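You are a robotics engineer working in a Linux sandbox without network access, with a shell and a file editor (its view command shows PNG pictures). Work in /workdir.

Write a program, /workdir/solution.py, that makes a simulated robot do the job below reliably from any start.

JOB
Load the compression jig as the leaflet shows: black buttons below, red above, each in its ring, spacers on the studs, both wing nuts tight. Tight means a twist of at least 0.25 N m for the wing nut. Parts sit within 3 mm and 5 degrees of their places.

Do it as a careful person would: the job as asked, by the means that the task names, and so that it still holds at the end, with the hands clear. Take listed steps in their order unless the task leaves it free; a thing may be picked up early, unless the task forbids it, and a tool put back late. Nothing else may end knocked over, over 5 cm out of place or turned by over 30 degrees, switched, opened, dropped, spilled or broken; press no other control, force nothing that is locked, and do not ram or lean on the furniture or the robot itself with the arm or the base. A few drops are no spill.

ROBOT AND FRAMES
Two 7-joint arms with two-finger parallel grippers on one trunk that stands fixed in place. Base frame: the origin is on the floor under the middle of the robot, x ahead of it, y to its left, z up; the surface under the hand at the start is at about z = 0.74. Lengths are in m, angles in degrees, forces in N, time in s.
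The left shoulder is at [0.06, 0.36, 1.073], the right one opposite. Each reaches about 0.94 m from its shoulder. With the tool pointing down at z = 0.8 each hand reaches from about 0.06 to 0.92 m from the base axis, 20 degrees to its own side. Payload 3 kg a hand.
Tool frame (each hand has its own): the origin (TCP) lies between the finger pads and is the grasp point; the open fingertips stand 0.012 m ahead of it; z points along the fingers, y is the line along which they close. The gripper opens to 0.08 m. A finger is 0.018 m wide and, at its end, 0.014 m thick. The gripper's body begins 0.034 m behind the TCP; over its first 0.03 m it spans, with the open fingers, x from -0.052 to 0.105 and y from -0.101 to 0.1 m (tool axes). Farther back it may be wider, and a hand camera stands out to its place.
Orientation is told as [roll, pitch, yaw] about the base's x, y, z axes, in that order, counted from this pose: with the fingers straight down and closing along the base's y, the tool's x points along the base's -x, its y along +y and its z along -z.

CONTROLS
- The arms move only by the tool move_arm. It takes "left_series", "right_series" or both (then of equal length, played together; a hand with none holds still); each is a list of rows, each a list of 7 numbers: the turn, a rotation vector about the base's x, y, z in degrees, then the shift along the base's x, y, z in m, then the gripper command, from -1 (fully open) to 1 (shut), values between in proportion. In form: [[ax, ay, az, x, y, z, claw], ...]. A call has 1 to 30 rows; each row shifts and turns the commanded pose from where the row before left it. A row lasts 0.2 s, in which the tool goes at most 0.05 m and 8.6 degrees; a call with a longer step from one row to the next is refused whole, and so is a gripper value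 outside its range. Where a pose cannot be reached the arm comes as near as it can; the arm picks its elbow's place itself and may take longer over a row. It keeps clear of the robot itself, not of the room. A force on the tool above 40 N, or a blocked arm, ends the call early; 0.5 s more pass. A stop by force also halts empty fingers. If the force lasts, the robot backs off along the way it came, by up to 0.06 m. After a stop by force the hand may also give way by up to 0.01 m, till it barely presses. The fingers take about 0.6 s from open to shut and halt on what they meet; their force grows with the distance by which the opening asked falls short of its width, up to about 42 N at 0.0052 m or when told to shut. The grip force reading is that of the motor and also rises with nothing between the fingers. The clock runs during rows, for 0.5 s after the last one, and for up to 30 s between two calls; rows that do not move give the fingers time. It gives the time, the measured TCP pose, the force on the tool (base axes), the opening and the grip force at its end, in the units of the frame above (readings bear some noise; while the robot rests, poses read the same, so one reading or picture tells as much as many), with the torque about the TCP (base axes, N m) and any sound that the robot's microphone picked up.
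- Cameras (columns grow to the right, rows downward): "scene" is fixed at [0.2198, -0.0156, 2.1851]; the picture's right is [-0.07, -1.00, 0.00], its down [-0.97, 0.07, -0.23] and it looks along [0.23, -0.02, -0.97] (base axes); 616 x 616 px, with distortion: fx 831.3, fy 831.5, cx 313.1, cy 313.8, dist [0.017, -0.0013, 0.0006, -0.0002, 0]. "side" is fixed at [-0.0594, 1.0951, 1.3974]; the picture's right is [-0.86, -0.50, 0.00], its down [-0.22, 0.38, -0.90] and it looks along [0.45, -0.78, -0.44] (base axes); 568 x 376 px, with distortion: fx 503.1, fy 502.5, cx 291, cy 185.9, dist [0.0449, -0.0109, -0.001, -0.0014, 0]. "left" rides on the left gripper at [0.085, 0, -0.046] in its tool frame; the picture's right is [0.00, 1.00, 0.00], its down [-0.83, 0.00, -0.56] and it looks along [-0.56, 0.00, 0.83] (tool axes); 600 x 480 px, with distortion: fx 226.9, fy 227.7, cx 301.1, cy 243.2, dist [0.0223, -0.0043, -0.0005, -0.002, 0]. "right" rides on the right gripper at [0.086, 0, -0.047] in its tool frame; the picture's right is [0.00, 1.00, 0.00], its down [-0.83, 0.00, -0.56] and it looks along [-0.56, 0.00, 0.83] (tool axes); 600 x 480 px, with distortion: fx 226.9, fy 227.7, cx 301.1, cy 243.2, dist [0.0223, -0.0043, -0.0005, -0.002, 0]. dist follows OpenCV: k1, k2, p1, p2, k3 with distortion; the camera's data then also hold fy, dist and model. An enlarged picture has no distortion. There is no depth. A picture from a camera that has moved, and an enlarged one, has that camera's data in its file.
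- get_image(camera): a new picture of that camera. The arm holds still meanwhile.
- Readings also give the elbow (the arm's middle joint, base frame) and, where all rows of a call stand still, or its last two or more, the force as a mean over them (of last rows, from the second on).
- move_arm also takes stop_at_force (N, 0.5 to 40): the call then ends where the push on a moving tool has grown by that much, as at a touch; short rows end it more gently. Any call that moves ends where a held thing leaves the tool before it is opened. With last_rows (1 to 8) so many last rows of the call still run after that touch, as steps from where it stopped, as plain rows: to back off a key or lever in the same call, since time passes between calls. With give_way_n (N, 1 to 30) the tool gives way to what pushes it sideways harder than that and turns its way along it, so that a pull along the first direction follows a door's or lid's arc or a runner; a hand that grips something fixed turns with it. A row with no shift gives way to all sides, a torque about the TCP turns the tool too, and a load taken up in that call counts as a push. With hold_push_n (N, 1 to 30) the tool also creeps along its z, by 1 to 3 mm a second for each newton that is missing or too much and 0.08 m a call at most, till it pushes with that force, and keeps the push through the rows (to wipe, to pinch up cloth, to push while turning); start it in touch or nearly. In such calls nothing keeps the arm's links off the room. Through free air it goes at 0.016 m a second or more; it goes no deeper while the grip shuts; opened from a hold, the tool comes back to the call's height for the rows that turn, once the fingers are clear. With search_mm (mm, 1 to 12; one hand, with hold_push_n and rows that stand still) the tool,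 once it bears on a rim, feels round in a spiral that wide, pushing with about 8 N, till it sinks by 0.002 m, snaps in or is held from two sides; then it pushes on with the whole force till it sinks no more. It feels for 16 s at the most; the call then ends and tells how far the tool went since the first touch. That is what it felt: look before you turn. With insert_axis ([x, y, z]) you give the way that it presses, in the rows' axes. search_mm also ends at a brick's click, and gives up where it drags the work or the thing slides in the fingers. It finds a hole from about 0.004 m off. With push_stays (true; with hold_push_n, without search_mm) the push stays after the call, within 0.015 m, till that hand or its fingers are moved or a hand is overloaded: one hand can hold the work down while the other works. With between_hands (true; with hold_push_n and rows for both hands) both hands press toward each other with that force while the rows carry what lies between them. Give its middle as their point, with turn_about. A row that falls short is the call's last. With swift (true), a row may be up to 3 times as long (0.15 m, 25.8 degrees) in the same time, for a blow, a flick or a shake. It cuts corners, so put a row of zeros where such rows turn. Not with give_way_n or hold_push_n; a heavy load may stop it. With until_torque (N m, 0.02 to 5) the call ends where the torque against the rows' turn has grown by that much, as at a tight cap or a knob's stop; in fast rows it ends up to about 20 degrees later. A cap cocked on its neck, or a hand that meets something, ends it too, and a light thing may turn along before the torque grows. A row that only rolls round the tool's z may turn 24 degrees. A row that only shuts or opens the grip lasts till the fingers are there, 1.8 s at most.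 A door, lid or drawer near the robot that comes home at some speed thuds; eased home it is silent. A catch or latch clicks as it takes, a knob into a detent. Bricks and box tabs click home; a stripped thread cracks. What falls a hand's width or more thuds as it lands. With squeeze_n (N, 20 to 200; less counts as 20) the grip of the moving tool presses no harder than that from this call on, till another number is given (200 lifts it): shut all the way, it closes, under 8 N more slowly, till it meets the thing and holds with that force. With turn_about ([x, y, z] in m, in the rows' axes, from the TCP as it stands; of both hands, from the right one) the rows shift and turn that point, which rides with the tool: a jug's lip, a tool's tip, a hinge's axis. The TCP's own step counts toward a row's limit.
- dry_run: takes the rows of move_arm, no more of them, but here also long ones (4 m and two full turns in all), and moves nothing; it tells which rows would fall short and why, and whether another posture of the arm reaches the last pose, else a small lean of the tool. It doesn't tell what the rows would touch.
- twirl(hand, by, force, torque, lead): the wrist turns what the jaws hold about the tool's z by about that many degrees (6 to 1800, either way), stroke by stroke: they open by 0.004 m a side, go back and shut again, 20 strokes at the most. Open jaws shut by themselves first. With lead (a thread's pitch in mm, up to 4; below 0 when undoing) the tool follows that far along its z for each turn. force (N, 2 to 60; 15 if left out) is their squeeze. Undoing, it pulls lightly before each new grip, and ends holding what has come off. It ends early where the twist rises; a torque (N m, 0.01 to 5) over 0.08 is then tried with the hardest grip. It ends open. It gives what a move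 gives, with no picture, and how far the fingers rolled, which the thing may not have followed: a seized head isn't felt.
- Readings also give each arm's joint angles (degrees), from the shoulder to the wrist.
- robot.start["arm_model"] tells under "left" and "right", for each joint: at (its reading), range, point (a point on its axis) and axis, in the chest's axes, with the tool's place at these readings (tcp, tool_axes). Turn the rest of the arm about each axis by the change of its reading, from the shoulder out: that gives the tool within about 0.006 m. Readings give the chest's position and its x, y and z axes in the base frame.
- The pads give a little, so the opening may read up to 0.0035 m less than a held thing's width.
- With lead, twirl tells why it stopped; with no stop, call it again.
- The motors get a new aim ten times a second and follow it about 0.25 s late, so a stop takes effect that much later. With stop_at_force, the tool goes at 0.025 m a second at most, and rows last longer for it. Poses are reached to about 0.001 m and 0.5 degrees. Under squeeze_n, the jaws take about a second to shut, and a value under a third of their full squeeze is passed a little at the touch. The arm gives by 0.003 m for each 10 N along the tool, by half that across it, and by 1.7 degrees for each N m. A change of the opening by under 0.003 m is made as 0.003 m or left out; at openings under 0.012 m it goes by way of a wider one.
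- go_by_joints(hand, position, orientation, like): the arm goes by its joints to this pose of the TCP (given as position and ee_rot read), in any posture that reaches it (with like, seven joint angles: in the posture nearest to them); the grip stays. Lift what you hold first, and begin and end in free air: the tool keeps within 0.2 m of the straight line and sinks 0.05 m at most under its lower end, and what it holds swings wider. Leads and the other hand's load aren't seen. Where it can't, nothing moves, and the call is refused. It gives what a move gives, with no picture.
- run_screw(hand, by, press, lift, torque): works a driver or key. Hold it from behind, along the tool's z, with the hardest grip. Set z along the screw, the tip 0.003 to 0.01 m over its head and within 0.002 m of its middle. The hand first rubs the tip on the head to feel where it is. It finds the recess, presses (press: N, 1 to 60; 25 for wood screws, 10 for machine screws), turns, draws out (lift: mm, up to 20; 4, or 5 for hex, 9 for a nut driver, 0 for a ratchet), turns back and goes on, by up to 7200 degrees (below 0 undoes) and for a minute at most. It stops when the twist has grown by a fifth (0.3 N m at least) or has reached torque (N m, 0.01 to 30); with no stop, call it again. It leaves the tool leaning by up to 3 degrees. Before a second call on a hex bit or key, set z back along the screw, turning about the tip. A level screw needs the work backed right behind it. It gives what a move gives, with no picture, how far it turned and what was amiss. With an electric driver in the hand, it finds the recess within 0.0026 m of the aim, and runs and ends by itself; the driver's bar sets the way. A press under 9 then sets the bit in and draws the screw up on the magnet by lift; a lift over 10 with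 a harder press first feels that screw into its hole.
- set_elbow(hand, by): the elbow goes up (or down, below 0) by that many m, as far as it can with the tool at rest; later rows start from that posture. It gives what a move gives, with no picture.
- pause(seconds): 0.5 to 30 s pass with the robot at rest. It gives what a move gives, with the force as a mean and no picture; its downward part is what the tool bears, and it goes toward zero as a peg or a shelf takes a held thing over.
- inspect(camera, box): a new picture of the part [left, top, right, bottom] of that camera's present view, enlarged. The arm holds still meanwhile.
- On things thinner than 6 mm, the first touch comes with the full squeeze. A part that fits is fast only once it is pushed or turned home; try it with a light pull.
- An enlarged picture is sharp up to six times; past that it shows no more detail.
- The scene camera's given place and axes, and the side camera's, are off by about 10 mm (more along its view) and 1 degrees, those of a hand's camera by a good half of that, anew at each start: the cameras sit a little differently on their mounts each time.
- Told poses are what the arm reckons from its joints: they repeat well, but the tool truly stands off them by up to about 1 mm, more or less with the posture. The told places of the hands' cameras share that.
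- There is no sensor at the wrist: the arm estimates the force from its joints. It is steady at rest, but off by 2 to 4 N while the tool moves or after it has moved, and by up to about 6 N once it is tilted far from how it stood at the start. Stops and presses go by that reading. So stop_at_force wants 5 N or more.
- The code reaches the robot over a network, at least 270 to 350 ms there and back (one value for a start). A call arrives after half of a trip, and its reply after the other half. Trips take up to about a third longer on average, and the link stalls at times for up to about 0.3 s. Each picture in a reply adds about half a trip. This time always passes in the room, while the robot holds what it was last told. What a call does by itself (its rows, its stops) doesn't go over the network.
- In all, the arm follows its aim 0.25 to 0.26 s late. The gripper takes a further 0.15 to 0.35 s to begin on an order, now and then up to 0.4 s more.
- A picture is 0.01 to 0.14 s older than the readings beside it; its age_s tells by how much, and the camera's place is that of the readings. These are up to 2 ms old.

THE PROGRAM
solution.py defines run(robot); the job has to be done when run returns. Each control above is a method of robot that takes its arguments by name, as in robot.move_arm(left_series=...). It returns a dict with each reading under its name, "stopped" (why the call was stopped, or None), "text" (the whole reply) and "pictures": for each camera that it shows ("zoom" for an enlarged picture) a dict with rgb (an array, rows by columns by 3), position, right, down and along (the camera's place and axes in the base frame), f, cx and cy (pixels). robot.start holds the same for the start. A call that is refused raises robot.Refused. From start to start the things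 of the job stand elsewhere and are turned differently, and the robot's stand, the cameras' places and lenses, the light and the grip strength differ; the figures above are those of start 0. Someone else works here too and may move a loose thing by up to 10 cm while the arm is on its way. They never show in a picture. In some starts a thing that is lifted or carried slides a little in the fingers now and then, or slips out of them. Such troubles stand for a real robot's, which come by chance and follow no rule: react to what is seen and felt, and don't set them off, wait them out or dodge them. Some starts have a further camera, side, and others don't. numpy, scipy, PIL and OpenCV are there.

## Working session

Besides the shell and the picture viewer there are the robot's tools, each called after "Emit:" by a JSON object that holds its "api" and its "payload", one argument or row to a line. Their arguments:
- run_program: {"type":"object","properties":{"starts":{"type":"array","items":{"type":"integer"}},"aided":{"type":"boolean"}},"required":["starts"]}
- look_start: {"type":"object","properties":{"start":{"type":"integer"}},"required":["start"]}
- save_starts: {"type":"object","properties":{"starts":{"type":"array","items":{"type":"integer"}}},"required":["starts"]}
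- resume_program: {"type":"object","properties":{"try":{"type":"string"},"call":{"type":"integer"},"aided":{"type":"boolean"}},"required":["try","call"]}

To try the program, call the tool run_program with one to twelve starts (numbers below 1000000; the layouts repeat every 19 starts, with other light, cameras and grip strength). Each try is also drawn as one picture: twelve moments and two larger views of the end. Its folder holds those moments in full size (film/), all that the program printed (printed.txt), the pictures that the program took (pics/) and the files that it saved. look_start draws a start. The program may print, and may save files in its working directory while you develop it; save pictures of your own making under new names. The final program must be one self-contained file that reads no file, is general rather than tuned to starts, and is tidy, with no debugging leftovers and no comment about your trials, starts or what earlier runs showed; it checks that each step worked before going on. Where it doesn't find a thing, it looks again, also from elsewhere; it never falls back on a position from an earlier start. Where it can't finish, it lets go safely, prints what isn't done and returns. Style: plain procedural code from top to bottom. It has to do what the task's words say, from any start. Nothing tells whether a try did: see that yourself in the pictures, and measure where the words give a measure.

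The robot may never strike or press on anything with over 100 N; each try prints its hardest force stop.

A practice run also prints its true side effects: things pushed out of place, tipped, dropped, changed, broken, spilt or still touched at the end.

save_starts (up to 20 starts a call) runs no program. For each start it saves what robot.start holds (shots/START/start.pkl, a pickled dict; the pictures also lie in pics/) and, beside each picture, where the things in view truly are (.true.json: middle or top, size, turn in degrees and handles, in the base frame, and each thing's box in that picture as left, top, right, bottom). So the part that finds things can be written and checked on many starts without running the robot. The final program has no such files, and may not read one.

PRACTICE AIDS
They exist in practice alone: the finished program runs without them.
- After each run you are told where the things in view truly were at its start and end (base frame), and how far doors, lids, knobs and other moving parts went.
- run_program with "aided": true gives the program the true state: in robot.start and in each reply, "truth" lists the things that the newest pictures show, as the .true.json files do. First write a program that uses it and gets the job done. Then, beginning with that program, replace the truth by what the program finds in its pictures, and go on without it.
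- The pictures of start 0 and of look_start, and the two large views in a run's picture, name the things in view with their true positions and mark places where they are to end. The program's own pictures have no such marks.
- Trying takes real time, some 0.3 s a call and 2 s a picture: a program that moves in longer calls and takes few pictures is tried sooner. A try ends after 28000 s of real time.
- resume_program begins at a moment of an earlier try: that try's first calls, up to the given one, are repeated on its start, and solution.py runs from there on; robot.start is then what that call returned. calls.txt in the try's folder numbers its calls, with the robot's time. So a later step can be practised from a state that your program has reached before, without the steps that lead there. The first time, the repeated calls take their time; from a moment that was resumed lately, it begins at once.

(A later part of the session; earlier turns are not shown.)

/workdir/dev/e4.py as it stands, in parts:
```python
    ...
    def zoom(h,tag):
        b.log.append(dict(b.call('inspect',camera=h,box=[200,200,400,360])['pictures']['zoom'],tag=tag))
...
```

```bash
cd /workdir; awk '/^bring.*@407/{p=1} p{print; n++} n>34{exit}' runs/045_start121/log.txt | cut -c1-210; grep -n -B14 '^bring.*@407' runs/045_start121/log.txt | cut -c1-210; grep -c . runs/045_start121/log.txt; grep -nE '^(bring|tighten|run_nut_down|survey)' runs/045_start121/log.txt | tail -22 | cut -c1-150
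```

```text
bring  nut<708.0 -86.0 799.0|0.0 0.0 0.0> seat(nut 66 None)  @407
  approach  nut<708.0 -86.0 799.0|0.0 0.0 0.0> seat(nut 66 None)  @407
    best_grip  nut<708.0 -86.0 799.0|0.0 0.0 0.0> seat(nut 66 None) (right left) -> grip(right [708.0 -86.0 813.0|0.0 0.0 0.0] hold <0.0 0.0 14.0|180.0 0.0 180.0>)
    move l [450.0 600.0 1050.0|0.0 0.0 -13.4] -> None off 0.5 -0.9 -0.1|0.1
    move r [708.0 -86.0 855.0|0.0 0.0 -0.0] -> None off -0.2 -0.3 0.2|0.3
    examine  right nut<708.0 -86.0 799.0|0.0 0.0 0.0>  @409
      fit (v118) nut -> (<709.9 -82.2 799.0|0.0 -0.0 131.6> 0.728) vs truth [ 3.9  0.8 -4.5] tilt 0 yaw 133.0
      colour_agrees v118 nut -> True
    -> examine True
    best_grip  nut<709.9 -82.2 799.0|0.0 -0.0 131.6> seat(nut 66 None) (right left) -> grip(right [709.9 -82.2 813.0|0.0 0.0 131.6] hold <-0.0 0.0 14.0|180.0 0.0 180.0>)
  -> approach grip(right [709.9 -82.2 813.0|0.0 0.0 131.6] hold <-0.0 0.0 14.0|180.0 0.0 180.0>)
  pick_up  nut<709.9 -82.2 799.0|0.0 -0.0 131.6> grip(right [709.9 -82.2 813.0|0.0 0.0 131.6] hold <-0.0 0.0 14.0|180.0 0.0 180.0>)  @410
    move r [709.9 -82.2 838.0|0.0 0.0 131.6] -> None off 0.3 -0.3 -0.3|0.2
    move r [709.9 -82.2 813.0|0.0 0.0 131.6] stop_at_force=10-> None off -0.2 -0.2 -0.2|0.2 at [710.1 -82.0 813.2|-0.2 0.0 131.6] w29.7 F[-0.4, -1.3, -1.9] M0.26
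    set_jaws  right 0 -> 0.0171 at [709.0 -83.6 812.5|-0.1 -0.1 131.6] w17.1 F[-5.8, -4.5, -1.6] M0.18
  -> pick_up True
  put_down  nut<709.9 -82.2 799.0|0.0 -0.0 131.6> seat(nut 66 None) grip(right [709.9 -82.2 813.0|0.0 0.0 131.6] hold <-0.0 0.0 14.0|180.0 0.0 180.0>)  @413
    stance_at_bare_place  grip(right [709.9 -82.2 813.0|0.0 0.0 131.6] hold <-0.0 0.0 14.0|180.0 0.0 180.0>) nut<709.9 -82.2 799.0|0.0 -0.0 131.6> seat(nut 66 None) -> [620.0 -20.0 754.5|0.0 0.0 -23.7]
    ODDSTOP @414 t879 stopped in row 3 (right hand): the held thing left the tool; the commanded pose is now the measured one [702.8 -76.6 855.3|0.2 0.1 118.0] [449.9 600.0 1050.0|-0.1 -0.1 -13.2]
    move r [620.0 -20.0 766.5|0.0 0.0 -23.7] -> STOP3 the held thing left the tool off -82.8 56.6 -88.8|141.7 at [702.8 -76.6 855.3|0.2 0.1 118.0] w0.0 F[-0.6, -2.0, -0.9] M0.04
  -> put_down False
  set_jaws  right 0.027 -> 0.0269 at [702.7 -76.7 855.4|0.2 0.1 118.1] w26.9 F[-0.9, -2.1, -0.6] M0.03
  move r [702.8 -76.6 895.3|0.1 0.0 118.0] step=0.03-> None off 0.4 -0.0 0.0|0.1
  survey   @416
    move r [436.1 -277.3 1080.0|0.0 14.0 -0.0] -> None off 0.1 0.0 0.1|0.1
    move r [646.1 -357.3 1080.0|0.0 14.0 0.0] -> None off 0.2 0.2 0.5|0.2
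    move r [626.1 -77.3 1080.0|0.0 14.0 0.0] -> None off -0.2 -0.1 -0.5|0.2
    move r [450.0 -600.0 1050.0|0.0 0.0 13.4] -> None off 0.0 -0.1 0.4|0.3
    move l [436.1 277.3 1080.0|0.0 14.0 -0.0] -> None off 0.4 0.4 0.1|0.2
    move l [646.1 357.3 1080.0|0.0 14.0 0.0] -> None off 0.3 -0.0 -0.4|0.2
    move l [626.1 77.3 1080.0|0.0 14.0 0.0] -> None off 0.0 0.9 -0.2|0.1
    fit (v121 v124) jig -> (<660.9 -126.0 740.0|-0.0 0.0 44.3> 0.841) vs truth [-1.1 -1.   0.5] tilt 0 yaw -136.0
    strays  (v121 v124) nut -> ((<712.0 -80.0 799.0|0.0 0.0 0.0> 0.996))
    take_stock  (v119 ..6) -> None jig <660.9 -126.0 740.0|0.0 0.0 44.3> loose nut(712 -80)
  -> survey None
1045-  -> see_nut False
1046-  survey   @394
1047-    move r [449.1 -242.3 1080.0|0.0 14.0 -0.0] -> None off 0.4 0.0 -0.2|0.2
1048-    move r [659.1 -322.3 1080.0|0.0 14.0 -0.0] -> None off -0.1 0.0 0.1|0.2
1049-    move r [639.1 -42.3 1080.0|0.0 14.0 -0.0] -> None off -0.1 -0.3 -0.4|0.2
1050-    move r [450.0 -600.0 1050.0|0.0 0.0 13.4] -> None off 0.3 0.4 0.6|0.2
1051-    move l [449.1 242.3 1080.0|0.0 14.0 -0.0] -> None off -0.5 0.7 -0.5|0.3
1052-    move l [659.1 322.3 1080.0|0.0 14.0 -0.0] -> None off -0.3 -0.2 0.2|0.2
1053-    move l [639.1 42.3 1080.0|0.0 14.0 -0.0] -> None off 0.5 0.5 0.2|0.1
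1054-    fit (v114 v117) jig -> (<657.6 -130.0 740.0|0.0 0.0 44.0> 0.85) vs truth [-0.4 -1.   0.5] tilt 0 yaw -136.0
1055-    strays  (v114 v117) nut -> ((<708.0 -86.0 799.0|0.0 0.0 0.0> 0.998))
1056-    take_stock  (v112 ..6) -> None jig <657.6 -130.0 740.0|0.0 0.0 44.0> loose nut(708 -86)
1057-  -> survey None
1058--> run_nut_down None
1059:bring  nut<708.0 -86.0 799.0|0.0 0.0 0.0> seat(nut 66 None)  @407
2465
228:bring  black<665.5 -125.1 757.9|0.3 0.0 43.6> seat(black 0 None)  @79
251:bring  black<740.0 -200.0 740.0|0.0 0.0 58.2> seat(black 0 None)  @88
304:bring  black<710.0 -360.0 740.0|0.0 0.0 0.0> seat(black -35 None)  @104
360:bring  black<494.0 -444.0 740.0|0.0 0.0 0.0> seat(black 35 None)  @119
420:bring  middle<714.2 126.8 754.0|0.0 0.0 91.2> seat(middle 0 None)  @134
461:bring  spacer<648.0 136.0 740.0|0.0 0.0 0.0> seat(spacer -66 None)  @149
509:bring  spacer<862.0 38.0 740.0|0.0 0.0 0.0> seat(spacer 66 None)  @165
536:bring  spacer<624.2 -21.4 740.0|0.0 0.0 160.9> seat(spacer 66 None)  @174
584:bring  red<736.0 4.0 740.0|0.0 0.0 0.0> seat(red 0 None)  @188
640:bring  red<798.0 -24.0 740.0|0.0 0.0 0.0> seat(red -35 None)  @203
702:bring  red<842.0 -224.0 740.0|0.0 0.0 0.0> seat(red 35 None)  @220
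766:bring  top<794.0 128.1 754.0|0.0 -0.0 91.0> seat(top 0 None)  @235
811:bring  nut<532.0 -258.0 740.0|0.0 0.0 0.0> seat(nut -66 None)  @252
846:run_nut_down  seat(nut -66 <-66.5 0.0 65.0|0.0 0.0 0.0>)  @267
931:bring  nut<702.0 -484.0 740.0|0.0 0.0 0.0> seat(nut 66 None)  @317
964:run_nut_down  seat(nut 66 <66.5 0.0 65.0|0.0 0.0 0.0>)  @330
1059:bring  nut<708.0 -86.0 799.0|0.0 0.0 0.0> seat(nut 66 None)  @407
1095:bring  nut<712.0 -80.0 799.0|0.0 0.0 0.0> seat(nut 66 None)  @429
1131:bring  nut<710.0 -80.0 799.0|0.0 0.0 0.0> seat(nut 66 None)  @451
1167:bring  nut<718.0 -80.0 799.0|0.0 0.0 0.0> seat(nut 66 None)  @473
1180:run_nut_down  seat(nut 66 <66.5 0.0 65.0|0.0 0.0 0.0>)  @478
1268:tighten   @530
```

```bash
cd /workdir; sed -n '950,1046p' runs/045_start121/log.txt | grep -vE "move [rl] .*-> None off [-0-9. |]*$|set_jaws|see_nut  |jig ->|-> see_nut True|stroke  " | cut -c1-200; echo ...; sed -n '1095,1200p' runs/045_start121/log.txt | grep -E "nut ->|ODD|bring|-> |spin" | grep -vE "move [rl] .*-> None off [-0-9. |]*$|best_grip|stance_at|jig ->|strays|take_stock|colour" | cut -c1-230
```

```text
        fit (v90) nut -> (<707.2 -83.4 841.4|0.0 -0.0 163.6> 0.917) vs truth [ 0.2 -0.4 -0.1] tilt 1 yaw 164.0
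        fit (v90) nut -> (<707.2 -83.4 841.3|0.0 3.2 163.1> 0.796) vs truth [-0.4 -0.2 -0.2] tilt 1 yaw 164.0
      -> follow_slide True hold <-0.0 -0.2 13.5|-180.0 -0.0 179.9> TRUE [-0.3 -0.5  3. ] tilt 1
    -> carry_to_seat [707.5 -83.4 812.5|-0.0 -0.0 163.6]
    lower_onto_seat  seat(nut 66 None) grip(right [701.1 -487.0 754.0|-0.0 0.0 37.9] hold <-0.0 -0.2 13.5|-180.0 -0.0 179.9>) [707.5 -83.4 812.5|-0.0 -0.0 163.6]  @325
      move r [707.5 -83.4 812.0|-0.0 -0.0 163.6] stop_at_force=8-> STOP1 the force on the tool changed by as much as w off -0.3 -0.1 -7.9|0.2 at [707.8 -83.3 819.9|0.0 0.1 163.4] w17.1 F[-0.6, -1.6, -
    -> lower_onto_seat True
    spin  right [0.7076, -0.0832, 0.8064] 220 7.5 -> False at [707.8 -83.5 819.3|0.3 0.1 -56.0] w17.1 F[-3.1, -0.8, 0.9] M0.07
  -> seat_part True
-> bring None
run_nut_down  seat(nut 66 <66.5 0.0 65.0|0.0 0.0 0.0>)  @330
    fit (v92) nut -> (<706.6 -83.3 804.8|0.0 -0.0 123.9> 0.889) vs truth [-0.4 -0.3 -0.7] tilt 0 yaw -56.0
    move r [706.6 -83.3 819.3|0.0 0.0 101.4] stop_at_force=10-> None off -0.3 -0.1 -0.4|0.2 at [706.9 -83.2 819.7|0.0 -0.1 101.6] w32.2 F[-1.4, -2.3, 1.5] M0.24
    spin  right [0.7066, -0.0833, 0.8193] 173 20 -> False at [707.4 -83.6 819.4|0.1 0.0 -71.8] w16.1 F[2.7, -1.7, 1.5] M0.23
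  -> stroke (173 False)
    fit (v93) nut -> (<706.3 -83.5 805.5|-0.1 0.1 -46.8> 0.461) vs truth [-0.6 -0.5  0. ] tilt 0 yaw 131.0
    move r [706.3 -83.5 820.0|0.0 0.0 110.7] stop_at_force=10-> None off 0.2 -0.0 -0.5|0.1 at [706.1 -83.5 820.5|0.0 -0.1 110.6] w31.8 F[-0.5, -2.6, -1.1] M0.14
    spin  right [0.7063, -0.0835, 0.82] 180 20 -> False at [706.9 -83.1 819.6|0.0 0.0 -69.5] w16.1 F[0.5, 2.7, 3.3] M0.09
  -> stroke (180 False)
    fit (v94) nut -> (<705.9 -83.2 805.2|0.1 -0.0 135.1> 0.424) vs truth [-0.  -0.2  0.7] tilt 0 yaw -47.0
    fit (v95) nut -> (<706.3 -84.4 805.4|-0.0 -0.0 -106.4> 0.425) vs truth [ 0.3 -1.4  0.9] tilt 0 yaw -47.0
    survey   @351
      ELBOW @359 right [-0.01, -0.511, 1.3542] -> [0.054, -0.3781, 1.3991] off [0.4 0.3 0.3|-0.1 0.1 -0.1] clock: 754.7
      take_stock  (v96 ..6) -> None jig <658.1 -130.5 740.0|0.0 0.0 43.9> loose 
    -> survey None
    fit (v102) nut -> (<705.8 -83.1 804.7|0.1 -0.1 133.8> 0.451) vs truth [-0.2 -0.1  0.2] tilt 0 yaw -47.0
    move r [705.7 -83.1 819.2|0.0 0.0 111.3] stop_at_force=10-> None off -0.2 0.5 -0.4|0.2 at [705.9 -83.6 819.6|0.0 0.0 111.5] w31.8 F[-2.3, -1.4, 0.7] M0.18
    spin  right [0.7057, -0.0831, 0.8192] 180 20 -> False at [706.2 -83.2 819.1|0.2 0.1 -69.1] w16.1 F[3.1, -4.2, -0.6] M0.18
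  -> stroke (180 False)
    fit (v103) nut -> (<705.3 -83.1 804.3|-0.1 0.1 -45.1> 0.442) vs truth [-0.7 -0.1  0.8] tilt 0 yaw 133.0
    fit (v104) nut -> (<706.2 -83.8 804.1|-0.0 0.0 73.1> 0.423) vs truth [ 0.2 -0.8  0.6] tilt 0 yaw 133.0
    survey   @378
      take_stock  (v105 ..6) -> None jig <657.5 -130.6 740.0|0.0 0.0 44.1> loose 
    -> survey None
    fit (v111) nut -> (<705.4 -82.9 804.1|-0.1 0.0 -44.6> 0.442) vs truth [-0.6  0.1  0.6] tilt 0 yaw 133.0
  -> see_nut False
  survey   @394
...
bring  nut<712.0 -80.0 799.0|0.0 0.0 0.0> seat(nut 66 None)  @429
      fit (v125) nut -> (<713.5 -78.0 799.0|0.0 -0.0 131.6> 0.689) vs truth [ 4.5  0.  -4.5] tilt 0 yaw 134.0
    -> examine True
  -> approach grip(right [713.5 -78.0 813.0|0.0 0.0 131.6] hold <-0.0 0.0 14.0|-180.0 0.0 -180.0>)
    move r [713.5 -78.0 813.0|0.0 0.0 131.6] stop_at_force=10-> None off 0.2 0.1 -0.5|0.2 at [713.3 -78.1 813.5|0.0 0.2 131.6] w29.4 F[-1.1, -1.6, -0.2] M0.29
    set_jaws  right 0 -> 0.0171 at [711.6 -79.6 813.2|0.3 0.1 131.6] w17.1 F[-6.9, -5.8, 0.3] M0.35
  -> pick_up True
    ODDSTOP @436 t929 stopped in row 3 (right hand): the force on the tool passed its limit at 40 N (the readings are from after the stop); the commanded pose is now the me [709.3 -80.1 823.6|0.4 -0.3 131.7] [450.5 600.2 1049.6|0.
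    move r [640.0 0.0 766.5|0.0 0.0 156.8] -> STOP3 the force on the tool passed its limit at 40  off -69.3 80.1 -57.1|25.1 at [709.3 -80.1 823.6|0.4 -0.3 131.7] w16.8 F[1.3, 2.1, -12.2] M0.12
  -> put_down False
  set_jaws  right 0.027 -> 0.0269 at [709.6 -79.6 822.4|0.2 -0.2 131.7] w26.9 F[-2.2, -2.3, 0.1] M0.27
  move r [709.4 -80.0 862.4|0.1 -0.1 131.7] step=0.03-> the arm fell short off 0.3 0.6 -7.5|0.2 at [709.1 -80.6 869.9|0.3 -0.2 131.7] w26.9 F[-1.6, -1.0, -1.7] M-0.13
  -> survey None
-> bring None
bring  nut<710.0 -80.0 799.0|0.0 0.0 0.0> seat(nut 66 None)  @451
      fit (v132) nut -> (<711.7 -77.0 799.0|-0.0 -0.0 132.8> 0.674) vs truth [ 3.7  0.  -4.5] tilt 0 yaw 134.0
    -> examine True
  -> approach grip(right [711.7 -77.0 813.0|-0.0 0.0 132.8] hold <-0.0 -0.0 14.0|-180.0 0.0 -180.0>)
    move r [711.7 -77.0 813.0|-0.0 0.0 132.8] stop_at_force=10-> None off -0.0 0.6 -0.3|0.2 at [711.7 -77.6 813.3|-0.1 -0.1 132.6] w30.4 F[-0.9, -3.1, 1.2] M-0.01
    set_jaws  right 0 -> 0.0171 at [710.5 -79.0 812.7|0.1 -0.2 132.6] w17.1 F[-5.0, -6.4, 0.6] M0.21
  -> pick_up True
    ODDSTOP @458 t980 stopped in row 3 (right hand): the held thing left the tool; the commanded pose is now the measured one [750.6 -122.4 855.3|0.0 -0.1 126.0] [449.9 599.8 1050.2|-0.1 0.1 -13.1]
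    move r [780.0 -160.0 766.5|0.0 0.0 120.5] -> STOP3 the held thing left the tool off 29.4 -37.6 -88.8|5.5 at [750.6 -122.4 855.3|0.0 -0.1 126.0] w0.0 F[-3.7, -0.5, -1.8] M0.06
  -> put_down False
  set_jaws  right 0.027 -> 0.0269 at [750.7 -122.6 854.9|0.0 0.0 126.0] w26.9 F[-2.7, -1.0, -1.6] M-0.11
  -> survey None
-> bring None
bring  nut<718.0 -80.0 799.0|0.0 0.0 0.0> seat(nut 66 None)  @473
      fit (v139) nut -> (<719.2 -78.0 799.0|0.0 0.0 142.3> 0.638) vs truth [ 4.2  0.  -4.5] tilt 0 yaw 139.0
      fit (v139 v140) nut -> (<715.3 -77.6 803.7|-0.5 -0.0 139.0> 0.919) vs truth [0.2 0.3 0.2] tilt 0 yaw 139.0
    -> examine True
  -> approach None
-> bring None
    fit (v141) nut -> (<714.2 -78.2 802.9|0.0 -0.1 139.2> 0.921) vs truth [-0.8 -0.2 -0.6] tilt 0 yaw 139.0
  -> see_nut True
    move r [714.2 -78.2 817.4|0.0 0.0 116.7] stop_at_force=10-> None off 0.5 -0.3 -0.6|0.1 at [713.7 -77.9 818.0|-0.1 -0.1 116.8] w32.5 F[-0.2, -1.2, -1.4] M0.08
    set_jaws  right 0 -> 0.0161 at [714.2 -77.4 818.2|-0.2 -0.2 116.8] w16.1 F[2.0, 0.5, -1.5] M0.05
    spin  right [0.7142, -0.0782, 0.8174] 180 20 -> False at [715.1 -79.3 817.6|0.2 0.1 -63.8] w16.1 F[4.1, -0.4, -1.9] M0.32
    set_jaws  right 0.032 -> 0.0318 at [715.1 -79.3 817.6|0.1 0.1 -64.0] w31.8 F[-0.1, -1.0, -2.0] M0.29
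  -> stroke (180 False)
    fit (v142) nut -> (<713.6 -78.5 803.6|-0.1 0.0 -38.6> 0.432) vs truth [-0.4 -0.5  0.1] tilt 0 yaw -41.0
    fit (v143) nut -> (<714.0 -78.1 803.7|0.0 0.0 -40.1> 0.883) vs truth [ 0.  -0.1  0.2] tilt 0 yaw -41.0
```

```bash
cd /workdir; ls runs/045_start121/pics | grep png | sed -n '88,100p' | tr '\n' ' '; cat src/d_fit.py | sed -n '/^def snap/,$p' | head -0; grep -n "^def " src/d_fit.py | tr '\n' ' '; sed -n '/^def edge_/,$p' src/d_fit.py
```

```text
1365_zoom.png 1373_zoom.png 1381_zoom.png 1389_zoom.png 138_zoom.png 139_zoom.png 143_zoom.png 147_zoom.png 150_zoom.png 155_zoom.png 156_zoom.png 160_zoom.png 164_zoom.png 5:def told_camera(picture): 10:def as_view(s, hand, picture): 25:def snap(s, hand, points=None, margin=0.015, finest=0.00028): 40:def project(view, points, camera=None): 52:def in_picture(view, pixels, border=4): 56:def sample(image, pixels): 61:def seen_edges(view, shape, pose, screens): 81:def edge_strength(view): 102:def pixel_size(view, point): 106:def rough_fits(views, shape, poses, screens, span, step): 123:def nearest_edges(view, pixels, normals, painted, reach, line_width): 144:def edge_misses(view, shape, pose, screens, reach): 154:def fine_fit(views, shape, start, screens, slack): 177:def fit(views, shape, poses, screens, slack, span=0.006, step=0.0015): def edge_strength(view):
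    """Maps from 0 to 1 for eight directions of steps in colour, then for eight of dark lines."""
    if view.strength is None:
        smooth = cv2.GaussianBlur(view.rgb, (0, 0), 1.0)
        grey = smooth.mean(2)
        level = np.maximum(cv2.GaussianBlur(grey, (0, 0), 3) + 20, view.dimmest)
        gx, gy = (cv2.Sobel(smooth, cv2.CV_32F, *d, scale=1 / 8) for d in ((1, 0), (0, 1)))
        xx, xy, yy = (gx * gx).mean(2), (gx * gy).mean(2), (gy * gy).mean(2)
        hxx, hxy, hyy = (cv2.Sobel(grey, cv2.CV_32F, *d, scale=1 / 4) for d in ((2, 0), (1, 1), (0, 2)))
        steps, lines = [], []
        for angle in np.arange(8) * np.pi / 8:
            cc, cs, ss = (np.float32(v) for v in (np.cos(angle) ** 2, np.sin(2 * angle), np.sin(angle) ** 2))
            across = np.maximum(cc * xx + cs * xy + ss * yy, 0)
            steps.append(np.sqrt(across) - np.sqrt(np.maximum(xx + yy - across, 0)))
            across = cc * hxx + cs * hxy + ss * hyy
            lines.append(2 * (across - np.abs(hxx + hyy - across)))
        contrast = np.maximum(np.array(steps + lines), 0) / level
        view.strength = contrast ** 2 / (contrast ** 2 + 0.02 ** 2)
    return view.strength


def pixel_size(view, point):
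    return max((point - view.camera[0]) @ view.camera[1][:, 2], 0.03) / view.focal[0]


def rough_fits(views, shape, poses, screens, span, step):
    """Tries each pose at level shifts of up to span; gives the shifted poses, best first."""
    ticks = np.arange(-round(span / step), round(span / step) + 1) * step
    shifts = np.array(list(product(ticks, ticks, [0.0])))
    scores = np.zeros((len(poses), len(shifts)))
    for view in views:
        size = 2 * int(0.4 * step / pixel_size(view, poses[0][0]) + 0.5) + 1
        maps = np.array([cv2.blur(cv2.dilate(m, np.ones((size, size))), (3, 3)) for m in edge_strength(view)])
        for score, pose in zip(scores, poses):
            points, normals, painted = seen_edges(view, shape, pose, screens)
            layer = np.round(np.arctan2(normals[:, 1], normals[:, 0]) * 8 / np.pi).astype(int) % 8 + 8 * painted
            pixels = project(view, spot(pose, points) + shifts[:, None])
            u, v = np.clip(np.round(pixels).astype(int), 0, np.array(maps.shape[:0:-1]) - 1).transpose(2, 0, 1)
            score += (maps[layer, v, u] * in_picture(view, pixels)).sum(1) / (len(points) + 10)
    return [(poses[k][0] + shifts[scores[k].argmax()], poses[k][1]) for k in np.argsort(-scores.max(1))]


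def nearest_edges(view, pixels, normals, painted, reach, line_width):
    """For each pixel the offset along its normal to the best edge within reach, and that edge's contrast."""
    gap = int(np.clip(round(2 * line_width), 3, 10))
    ticks = np.arange(-2 * reach - gap, 2 * reach + gap + 1) / 2
    middle = pixels[:, None] + ticks[None, :, None] * normals[:, None]
    along = normals[:, None, ::-1] * [1, -1]
    profile = sum(sample(view.rgb, middle + k * along) for k in (-1.5, 0, 1.5)) / 3
    profile = np.stack([cv2.GaussianBlur(np.ascontiguousarray(profile[..., c]), (7, 1), 1.3) for c in range(3)], -1)
    grey = profile.mean(2)
    step = np.sqrt(((np.roll(profile, -1, 1) - np.roll(profile, 1, 1)) ** 2).mean(2))
    line = (np.roll(grey, gap, 1) + np.roll(grey, -gap, 1)) / 2 - grey
    contrast = np.where(painted[:, None], line / 2, step)[:, gap:-gap] / np.maximum(grey.mean(1, keepdims=True) + 20, view.dimmest)
    ticks = ticks[gap:-gap]
    crests = (contrast[:, 1:-1] >= contrast[:, :-2]) & (contrast[:, 1:-1] > contrast[:, 2:])
    merit = crests * np.minimum(contrast[:, 1:-1], 0.04 + contrast[:, 1:-1] / 4) * np.exp(-(ticks[1:-1] / reach) ** 2)
    best, rows = merit.argmax(1) + 1, np.arange(len(pixels))
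    before, top, after = (contrast[rows, best + k] for k in (-1, 0, 1))
    offset = ticks[best] + np.clip(0.25 * (before - after) / np.minimum(before - 2 * top + after, -1e-9), -0.25, 0.25)
    return offset, top * (merit.max(1) > 0)


def edge_misses(view, shape, pose, screens, reach):
    """For a thing's seen edge points: their place, normal, pixel, offset to the picture's edge and trust in it."""
    points, normals, painted = seen_edges(view, shape, pose, screens)
    pixels = project(view, spot(pose, points))
    if not len(points):
        return points, normals, painted, pixels, np.zeros(0), np.zeros(0)
    offset, contrast = nearest_edges(view, pixels, normals, painted, reach, 0.0012 / pixel_size(view, pose[0]))
    return points, normals, painted, pixels, offset, np.clip(contrast / 0.012 - 0.5, 0, 1)


def fine_fit(views, shape, start, screens, slack):
    """Moves a pose onto the pictures' edges; slack is how far it may be off along and about its own axes.
    Gives the pose and the share of the shape's edges that the pictures confirm."""
    change, slack = np.zeros(6), np.asarray(slack)
    for reach in (6, 4, 3, 2, 2):
        pose, columns = nudged(start, change), []
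        for view in views:
            points, normals, painted, pixels, offset, trust = edge_misses(view, shape, pose, screens, reach)
            slopes = [((project(view, spot(nudged(start, change + d), points)) - pixels) * normals).sum(1) * 1e3
                      for d in np.diag(slack * 1e-3)]
            scale = np.full(len(points), max(0.6, 0.00025 / pixel_size(view, pose[0])))
            columns.append(np.array([painted, offset, trust, scale, *slopes]))
        painted, offset, trust, scale, *slopes = np.hstack(columns)
        slopes, move_by = np.array(slopes).T, np.zeros(6)
        for spread in (reach / 2, reach / 3, 0, 0):
            weight = trust * (1 + 2 * painted) / (1 + ((offset - slopes @ move_by) / np.maximum(spread, scale)) ** 2)
            weighted = slopes.T * weight / (4 * scale) ** 2
            move_by = np.linalg.solve(weighted @ slopes + np.eye(6), weighted @ offset - change / slack)
        change += move_by * slack
    agreed = trust * (np.abs(offset - slopes @ move_by) < 1.7 * scale)
    return nudged(start, change), agreed.sum() / (len(agreed) + 5)


def fit(views, shape, poses, screens, slack, span=0.006, step=0.0015):
    """The best fit near any of the poses, and how well it is confirmed."""
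    starts = rough_fits(views, shape, poses, screens, span, step)[:3]
    return max((fine_fit(views, shape, start, screens, slack) for start in starts), key=lambda found: found[1])
```

```bash
cd /workdir; ls runs/045_start121/pics | grep png | sort -n | awk -F_ '$1>=325 && $1<=395' | tr '\n' ' '; python3 - <<'EOF'
import glob,cv2,numpy as np,re
fs=sorted([f for f in glob.glob('/workdir/runs/045_start121/pics/*zoom.png') if 328<=int(re.search(r'/(\d+)_zoom',f)[1])<=352],key=lambda f:int(re.search(r'/(\d+)_zoom',f)[1]))
print(fs)
ims=[cv2.resize(cv2.imread(f),(600,480)) for f in fs[:4]]
while len(ims)<4: ims.append(ims[0]*0)
cv2.imwrite('/workdir/dev/m.png',np.vstack([np.hstack(ims[:2]),np.hstack(ims[2:])]))
EOF
sed -n 25,80p src/d_fit.py; grep -n "^def lookout" -A14 src/*.py
```

```text
330_zoom.png 338_zoom.png 347_zoom.png 355_zoom.png 364_zoom.png 366_zoom.png 371_zoom.png 372_zoom.png 381_zoom.png 389_zoom.png ['/workdir/runs/045_start121/pics/330_zoom.png', '/workdir/runs/045_start121/pics/338_zoom.png', '/workdir/runs/045_start121/pics/347_zoom.png']
def snap(s, hand, points=None, margin=0.015, finest=0.00028):
    """A new view from a hand's camera; enlarged to the given points, if there are any, but no pixel under finest."""
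    if points is None:
        return as_view(s, hand, order(s, "get_image", camera=hand)["pictures"][hand])
    camera = nudged(chained(tool_pose(s.stance[hand]), s.told_mount[hand]), s.mount_error[hand])
    lens = s.lens[hand]
    frame, pixels = np.array(lens.rgb.shape[1::-1]), project(lens, points, camera)
    size = np.linalg.norm(points.mean(0) - camera[0]) / lens.focal[0]
    low, high = np.clip(pixels.min(0) - margin / size, 0, frame), np.clip(pixels.max(0) + margin / size, 0, frame)
    extent = frame * np.clip(((high - low) / frame).max(), min(finest / size, 0.9), 1)
    corner = np.clip((low + high - extent) / 2, 0, frame - extent)
    box = [int(value) for value in np.r_[corner, corner + extent]]
    return as_view(s, hand, order(s, "inspect", camera=hand, box=box)["pictures"]["zoom"])


def project(view, points, camera=None):
    """The pixels of points; those far out of the field of view get pixels outside the picture."""
    eye, axes = camera or view.camera
    local = (points - eye) @ axes
    depth = np.maximum(local[..., 2], 1e-4)
    x, y = np.clip(local[..., 0] / depth, -1.7, 1.7), np.clip(local[..., 1] / depth, -1.7, 1.7)
    k1, k2, p1, p2 = view.dist[:4]
    r2 = x * x + y * y
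    gain = 1 + k1 * r2 + k2 * r2 * r2 + 2 * p1 * y + 2 * p2 * x
    return np.stack([x * gain + p2 * r2, y * gain + p1 * r2], -1) * view.focal + view.centre


def in_picture(view, pixels, border=4):
    return ((pixels > border) & (pixels < np.array(view.rgb.shape[1::-1]) - 1 - border)).all(-1)


def sample(image, pixels):
    pixels = pixels.astype(np.float32)
    return cv2.remap(image, pixels[..., 0], pixels[..., 1], cv2.INTER_LINEAR, borderMode=cv2.BORDER_REPLICATE)


def seen_edges(view, shape, pose, screens):
    """The edge points of a thing that show in the view: in its own frame, with their normals in the picture."""
    edges = [shape.edges]
    eye = (view.camera[0] - pose[0]) @ pose[1]
    for x, radius, low, high in shape.rods:
        away = np.hypot(eye[0] - x, eye[1])
        for side in (-1, 1) if away > radius else ():
            angle = np.arctan2(eye[1], eye[0] - x) + side * np.arccos(radius / away)
            foot = np.array([x + radius * np.cos(angle), radius * np.sin(angle), low])
            edges.append(straight(foot, foot + UP * (high - low), 0.002))
    edges = np.vstack(edges)
    edges = edges[unhidden(edges[:, :3], eye, shape.solids)]
    points = spot(pose, edges[:, :3])
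    pixels = project(view, points)
    along = project(view, spot(pose, edges[:, :3] + 1e-4 * edges[:, 3:6])) - pixels
    normals = along[:, ::-1] * [1, -1] / (np.linalg.norm(along, axis=1, keepdims=True) + 1e-12)
    keep = in_picture(view, pixels) & unhidden(points, view.camera[0], view.screens + screens)
    return edges[keep, :3], normals[keep], edges[keep, 6] > 0


src/f_look.py:228:def lookout(s, hand, place, yaw, z=TRAVEL_Z):
src/f_look.py-229-    """A stance from which the camera sees a place; beyond reach, one that faces it."""
src/f_look.py-230-    stance = np.r_[place[:2], z, 0, 0, yaw]
src/f_look.py-231-    if spare_reach(s, hand, stance) < -0.03:
src/f_look.py-232-        stance[5] = heading(place - s.shoulder[hand]) + wrap(yaw - heading(place - s.shoulder[hand])) / 3
src/f_look.py-233-    stance = within_reach(s, hand, stance)
src/f_look.py-234-    stance[5] = easy_yaw(s, hand, stance) + np.clip(wrist_turn(s, hand, stance), -138, 138)
src/f_look.py-235-    return stance
src/f_look.py-236-
src/f_look.py-237-
src/f_look.py-238-def resting_poses(kind, place, yaw, levels):
src/f_look.py-239-    """The ways a part may lie at a place, on any of the levels."""
src/f_look.py-240-    if kind in PLATES:
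src/f_look.py-241-        turns = [turn([0, 0, yaw + a]) @ turn([0, t, 0]) @ turn([r, 0, 0])
src/f_look.py-242-                 for a, t, r in product((0, -6, 6), (0, 10, -10, 20, -20), (0, 15, -15, 30, -30, 48, -48, 65, -65))]
```

View /workdir/dev/m.png

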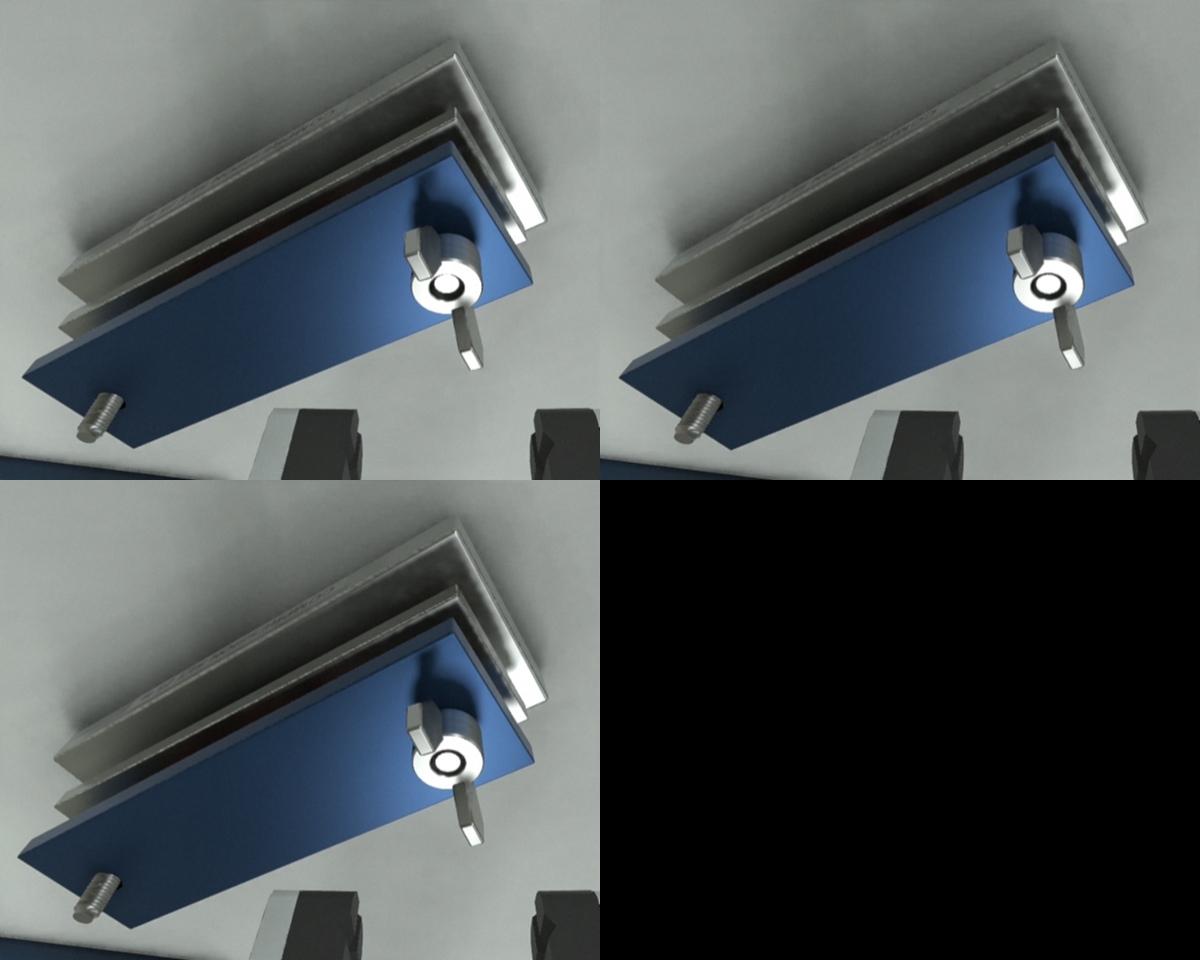

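```bash
cd /workdir; python3 - <<'EOF'
import glob,cv2,numpy as np,re
fs=sorted([f for f in glob.glob('/workdir/runs/045_start121/pics/*.png') if not re.search(r'/000_',f)],key=lambda f:int(re.search(r'/(\d+)_\w+.png',f)[1]))
sel=[fs[i-2] for i in (92,93,95,141)]; print(sel)
ims=[cv2.resize(cv2.imread(f),(600,480)) for f in sel]
cv2.imwrite('/workdir/dev/m.png',np.vstack([np.hstack(ims[:2]),np.hstack(ims[2:])]))
EOF
```

```text
['/workdir/runs/045_start121/pics/381_zoom.png', '/workdir/runs/045_start121/pics/389_zoom.png', '/workdir/runs/045_start121/pics/400_zoom.png', '/workdir/runs/045_start121/pics/535_zoom.png']
```

View /workdir/dev/m.png

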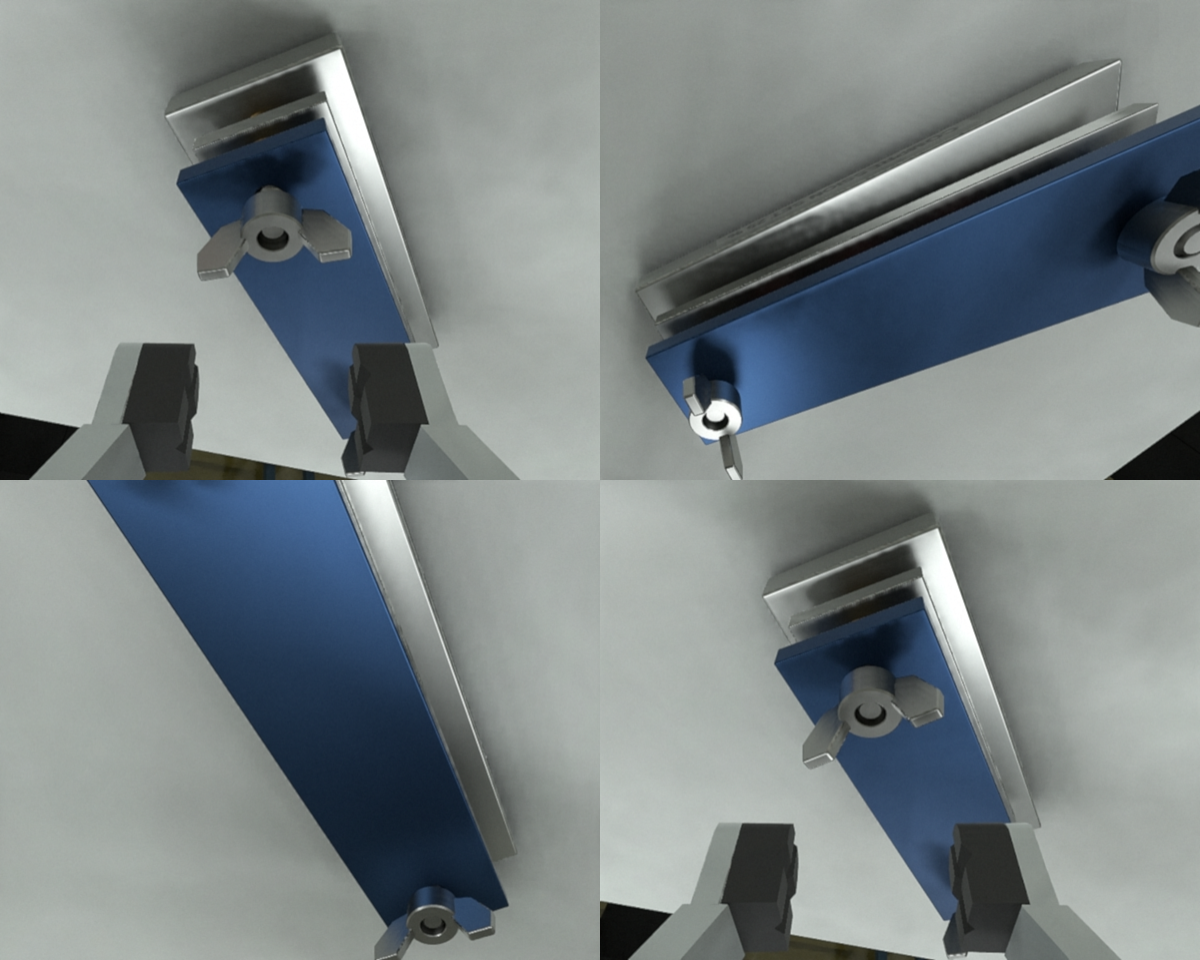

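```bash
cd /workdir; sed -n '964,1000p' runs/045_start121/log.txt | grep -E "see_nut|move|fit" | cut -c1-170 | head -16; cat runs/045_start121/pics/389_zoom.json | head -c 600; echo; grep -hE "^ +fit \(v[0-9]+\) nut" runs/04[58]_start*/log.txt runs/037*/log.txt | sed -E 's/.*> ([0-9.]+)\) vs.*/\1/' | python3 -c "
import sys,numpy as np
x=np.array([float(l) for l in sys.stdin if l[0]=='0']); print(len(x),np.histogram(x,[0,.3,.4,.45,.5,.55,.6,.7,.8,1])[0])"; for d in runs/04[58]_start* runs/037*; do n=$(grep -c "see_nut False" $d/log.txt); m=$(grep -A8 "see_nut  " $d/log.txt | grep -E "nut -> .* 0\.[0-5][0-9]*\) vs" | wc -l); [ $m -gt 0 ] && echo $d $n $m; done
```

```text
  see_nut  seat(nut 66 <66.5 0.0 65.0|0.0 0.0 0.0>)  @330
    move r [707.6 -83.2 865.0|0.0 0.0 201.2] -> None off 0.2 0.5 -0.7|0.3
    fit (v92) jig -> (<658.6 -129.3 740.0|0.0 0.0 43.8> 0.924) vs truth [-0.4 -0.3  0.5] tilt 0 yaw -136.0
    fit (v92) nut -> (<706.6 -83.3 804.8|0.0 -0.0 123.9> 0.889) vs truth [-0.4 -0.3 -0.7] tilt 0 yaw -56.0
  -> see_nut True
    move r [706.6 -83.3 845.0|0.0 0.0 101.4] -> None off -0.4 -0.1 0.4|0.1
    move r [706.6 -83.3 819.3|0.0 0.0 101.4] stop_at_force=10-> None off -0.3 -0.1 -0.4|0.2 at [706.9 -83.2 819.7|0.0 -0.1 101.6] w32.2 F[-1.4, -2.3, 1.5] M0.24
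    move r [707.4 -83.5 859.1|0.0 -0.0 -71.8] step=0.03-> None off 1.4 -0.4 0.4|0.1
  see_nut  seat(nut 66 <66.5 0.0 64.2|-0.0 0.0 -93.0>)  @339
    move r [706.6 -83.3 865.0|0.0 0.0 108.3] -> None off 0.1 -0.3 0.2|0.3
    fit (v93) jig -> (<658.3 -129.6 740.0|-0.0 -0.0 43.9> 0.883) vs truth [-0.7 -0.6  0.5] tilt 0 yaw -136.0
    fit (v93) nut -> (<706.3 -83.5 805.5|-0.1 0.1 -46.8> 0.461) vs truth [-0.6 -0.5  0. ] tilt 0 yaw 131.0
  -> see_nut True
    move r [706.3 -83.5 845.0|0.0 0.0 110.7] -> None off 0.5 -0.1 0.2|0.1
    move r [706.3 -83.5 820.0|0.0 0.0 110.7] stop_at_force=10-> None off 0.2 -0.0 -0.5|0.1 at [706.1 -83.5 820.5|0.0 -0.1 110.6] w31.8 F[-0.5, -2.6, -1.1] M0.14
    move r [706.3 -83.6 859.5|-0.0 -0.0 -69.4] step=0.03-> None off 0.2 -0.4 0.2|0.1
{"position": [0.7332, -0.1641, 0.9131], "right": [-0.9488, -0.316, -0.0047], "down": [-0.2644, 0.7857, 0.5593], "along": [-0.1731, 0.5319, -0.8289], "f": 376.8, "cx": 112.3, "cy": 367.6, "age_s": 0.049}
2814 [   1   41   60   83  147  167  429  629 1257]
runs/045_start110 0 24
runs/045_start111 0 23
runs/045_start112 0 19
runs/045_start113 0 14
runs/045_start114 0 3
runs/045_start115 0 1
runs/045_start116 0 4
runs/045_start117 0 8
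runs/045_start118 0 9
runs/045_start119 0 28
runs/045_start120 0 11
runs/045_start121 1 34
runs/048_start122 0 28
runs/048_start123 0 30
runs/048_start124 0 14
runs/048_start125 0 29
runs/048_start126 0 27
runs/048_start127 0 16
runs/048_start128 0 23
runs/048_start129 0 29
runs/048_start130 0 10
runs/048_start131 0 21
runs/048_start132 0 12
runs/048_start133 0 6
runs/037_start39 0 1
runs/037_start40 0 6
runs/037_start44 0 9
runs/037_start45 0 8
runs/037_start50 0 18
runs/037_start52 0 5
runs/037_start53 0 10
runs/037_start55 0 6
```

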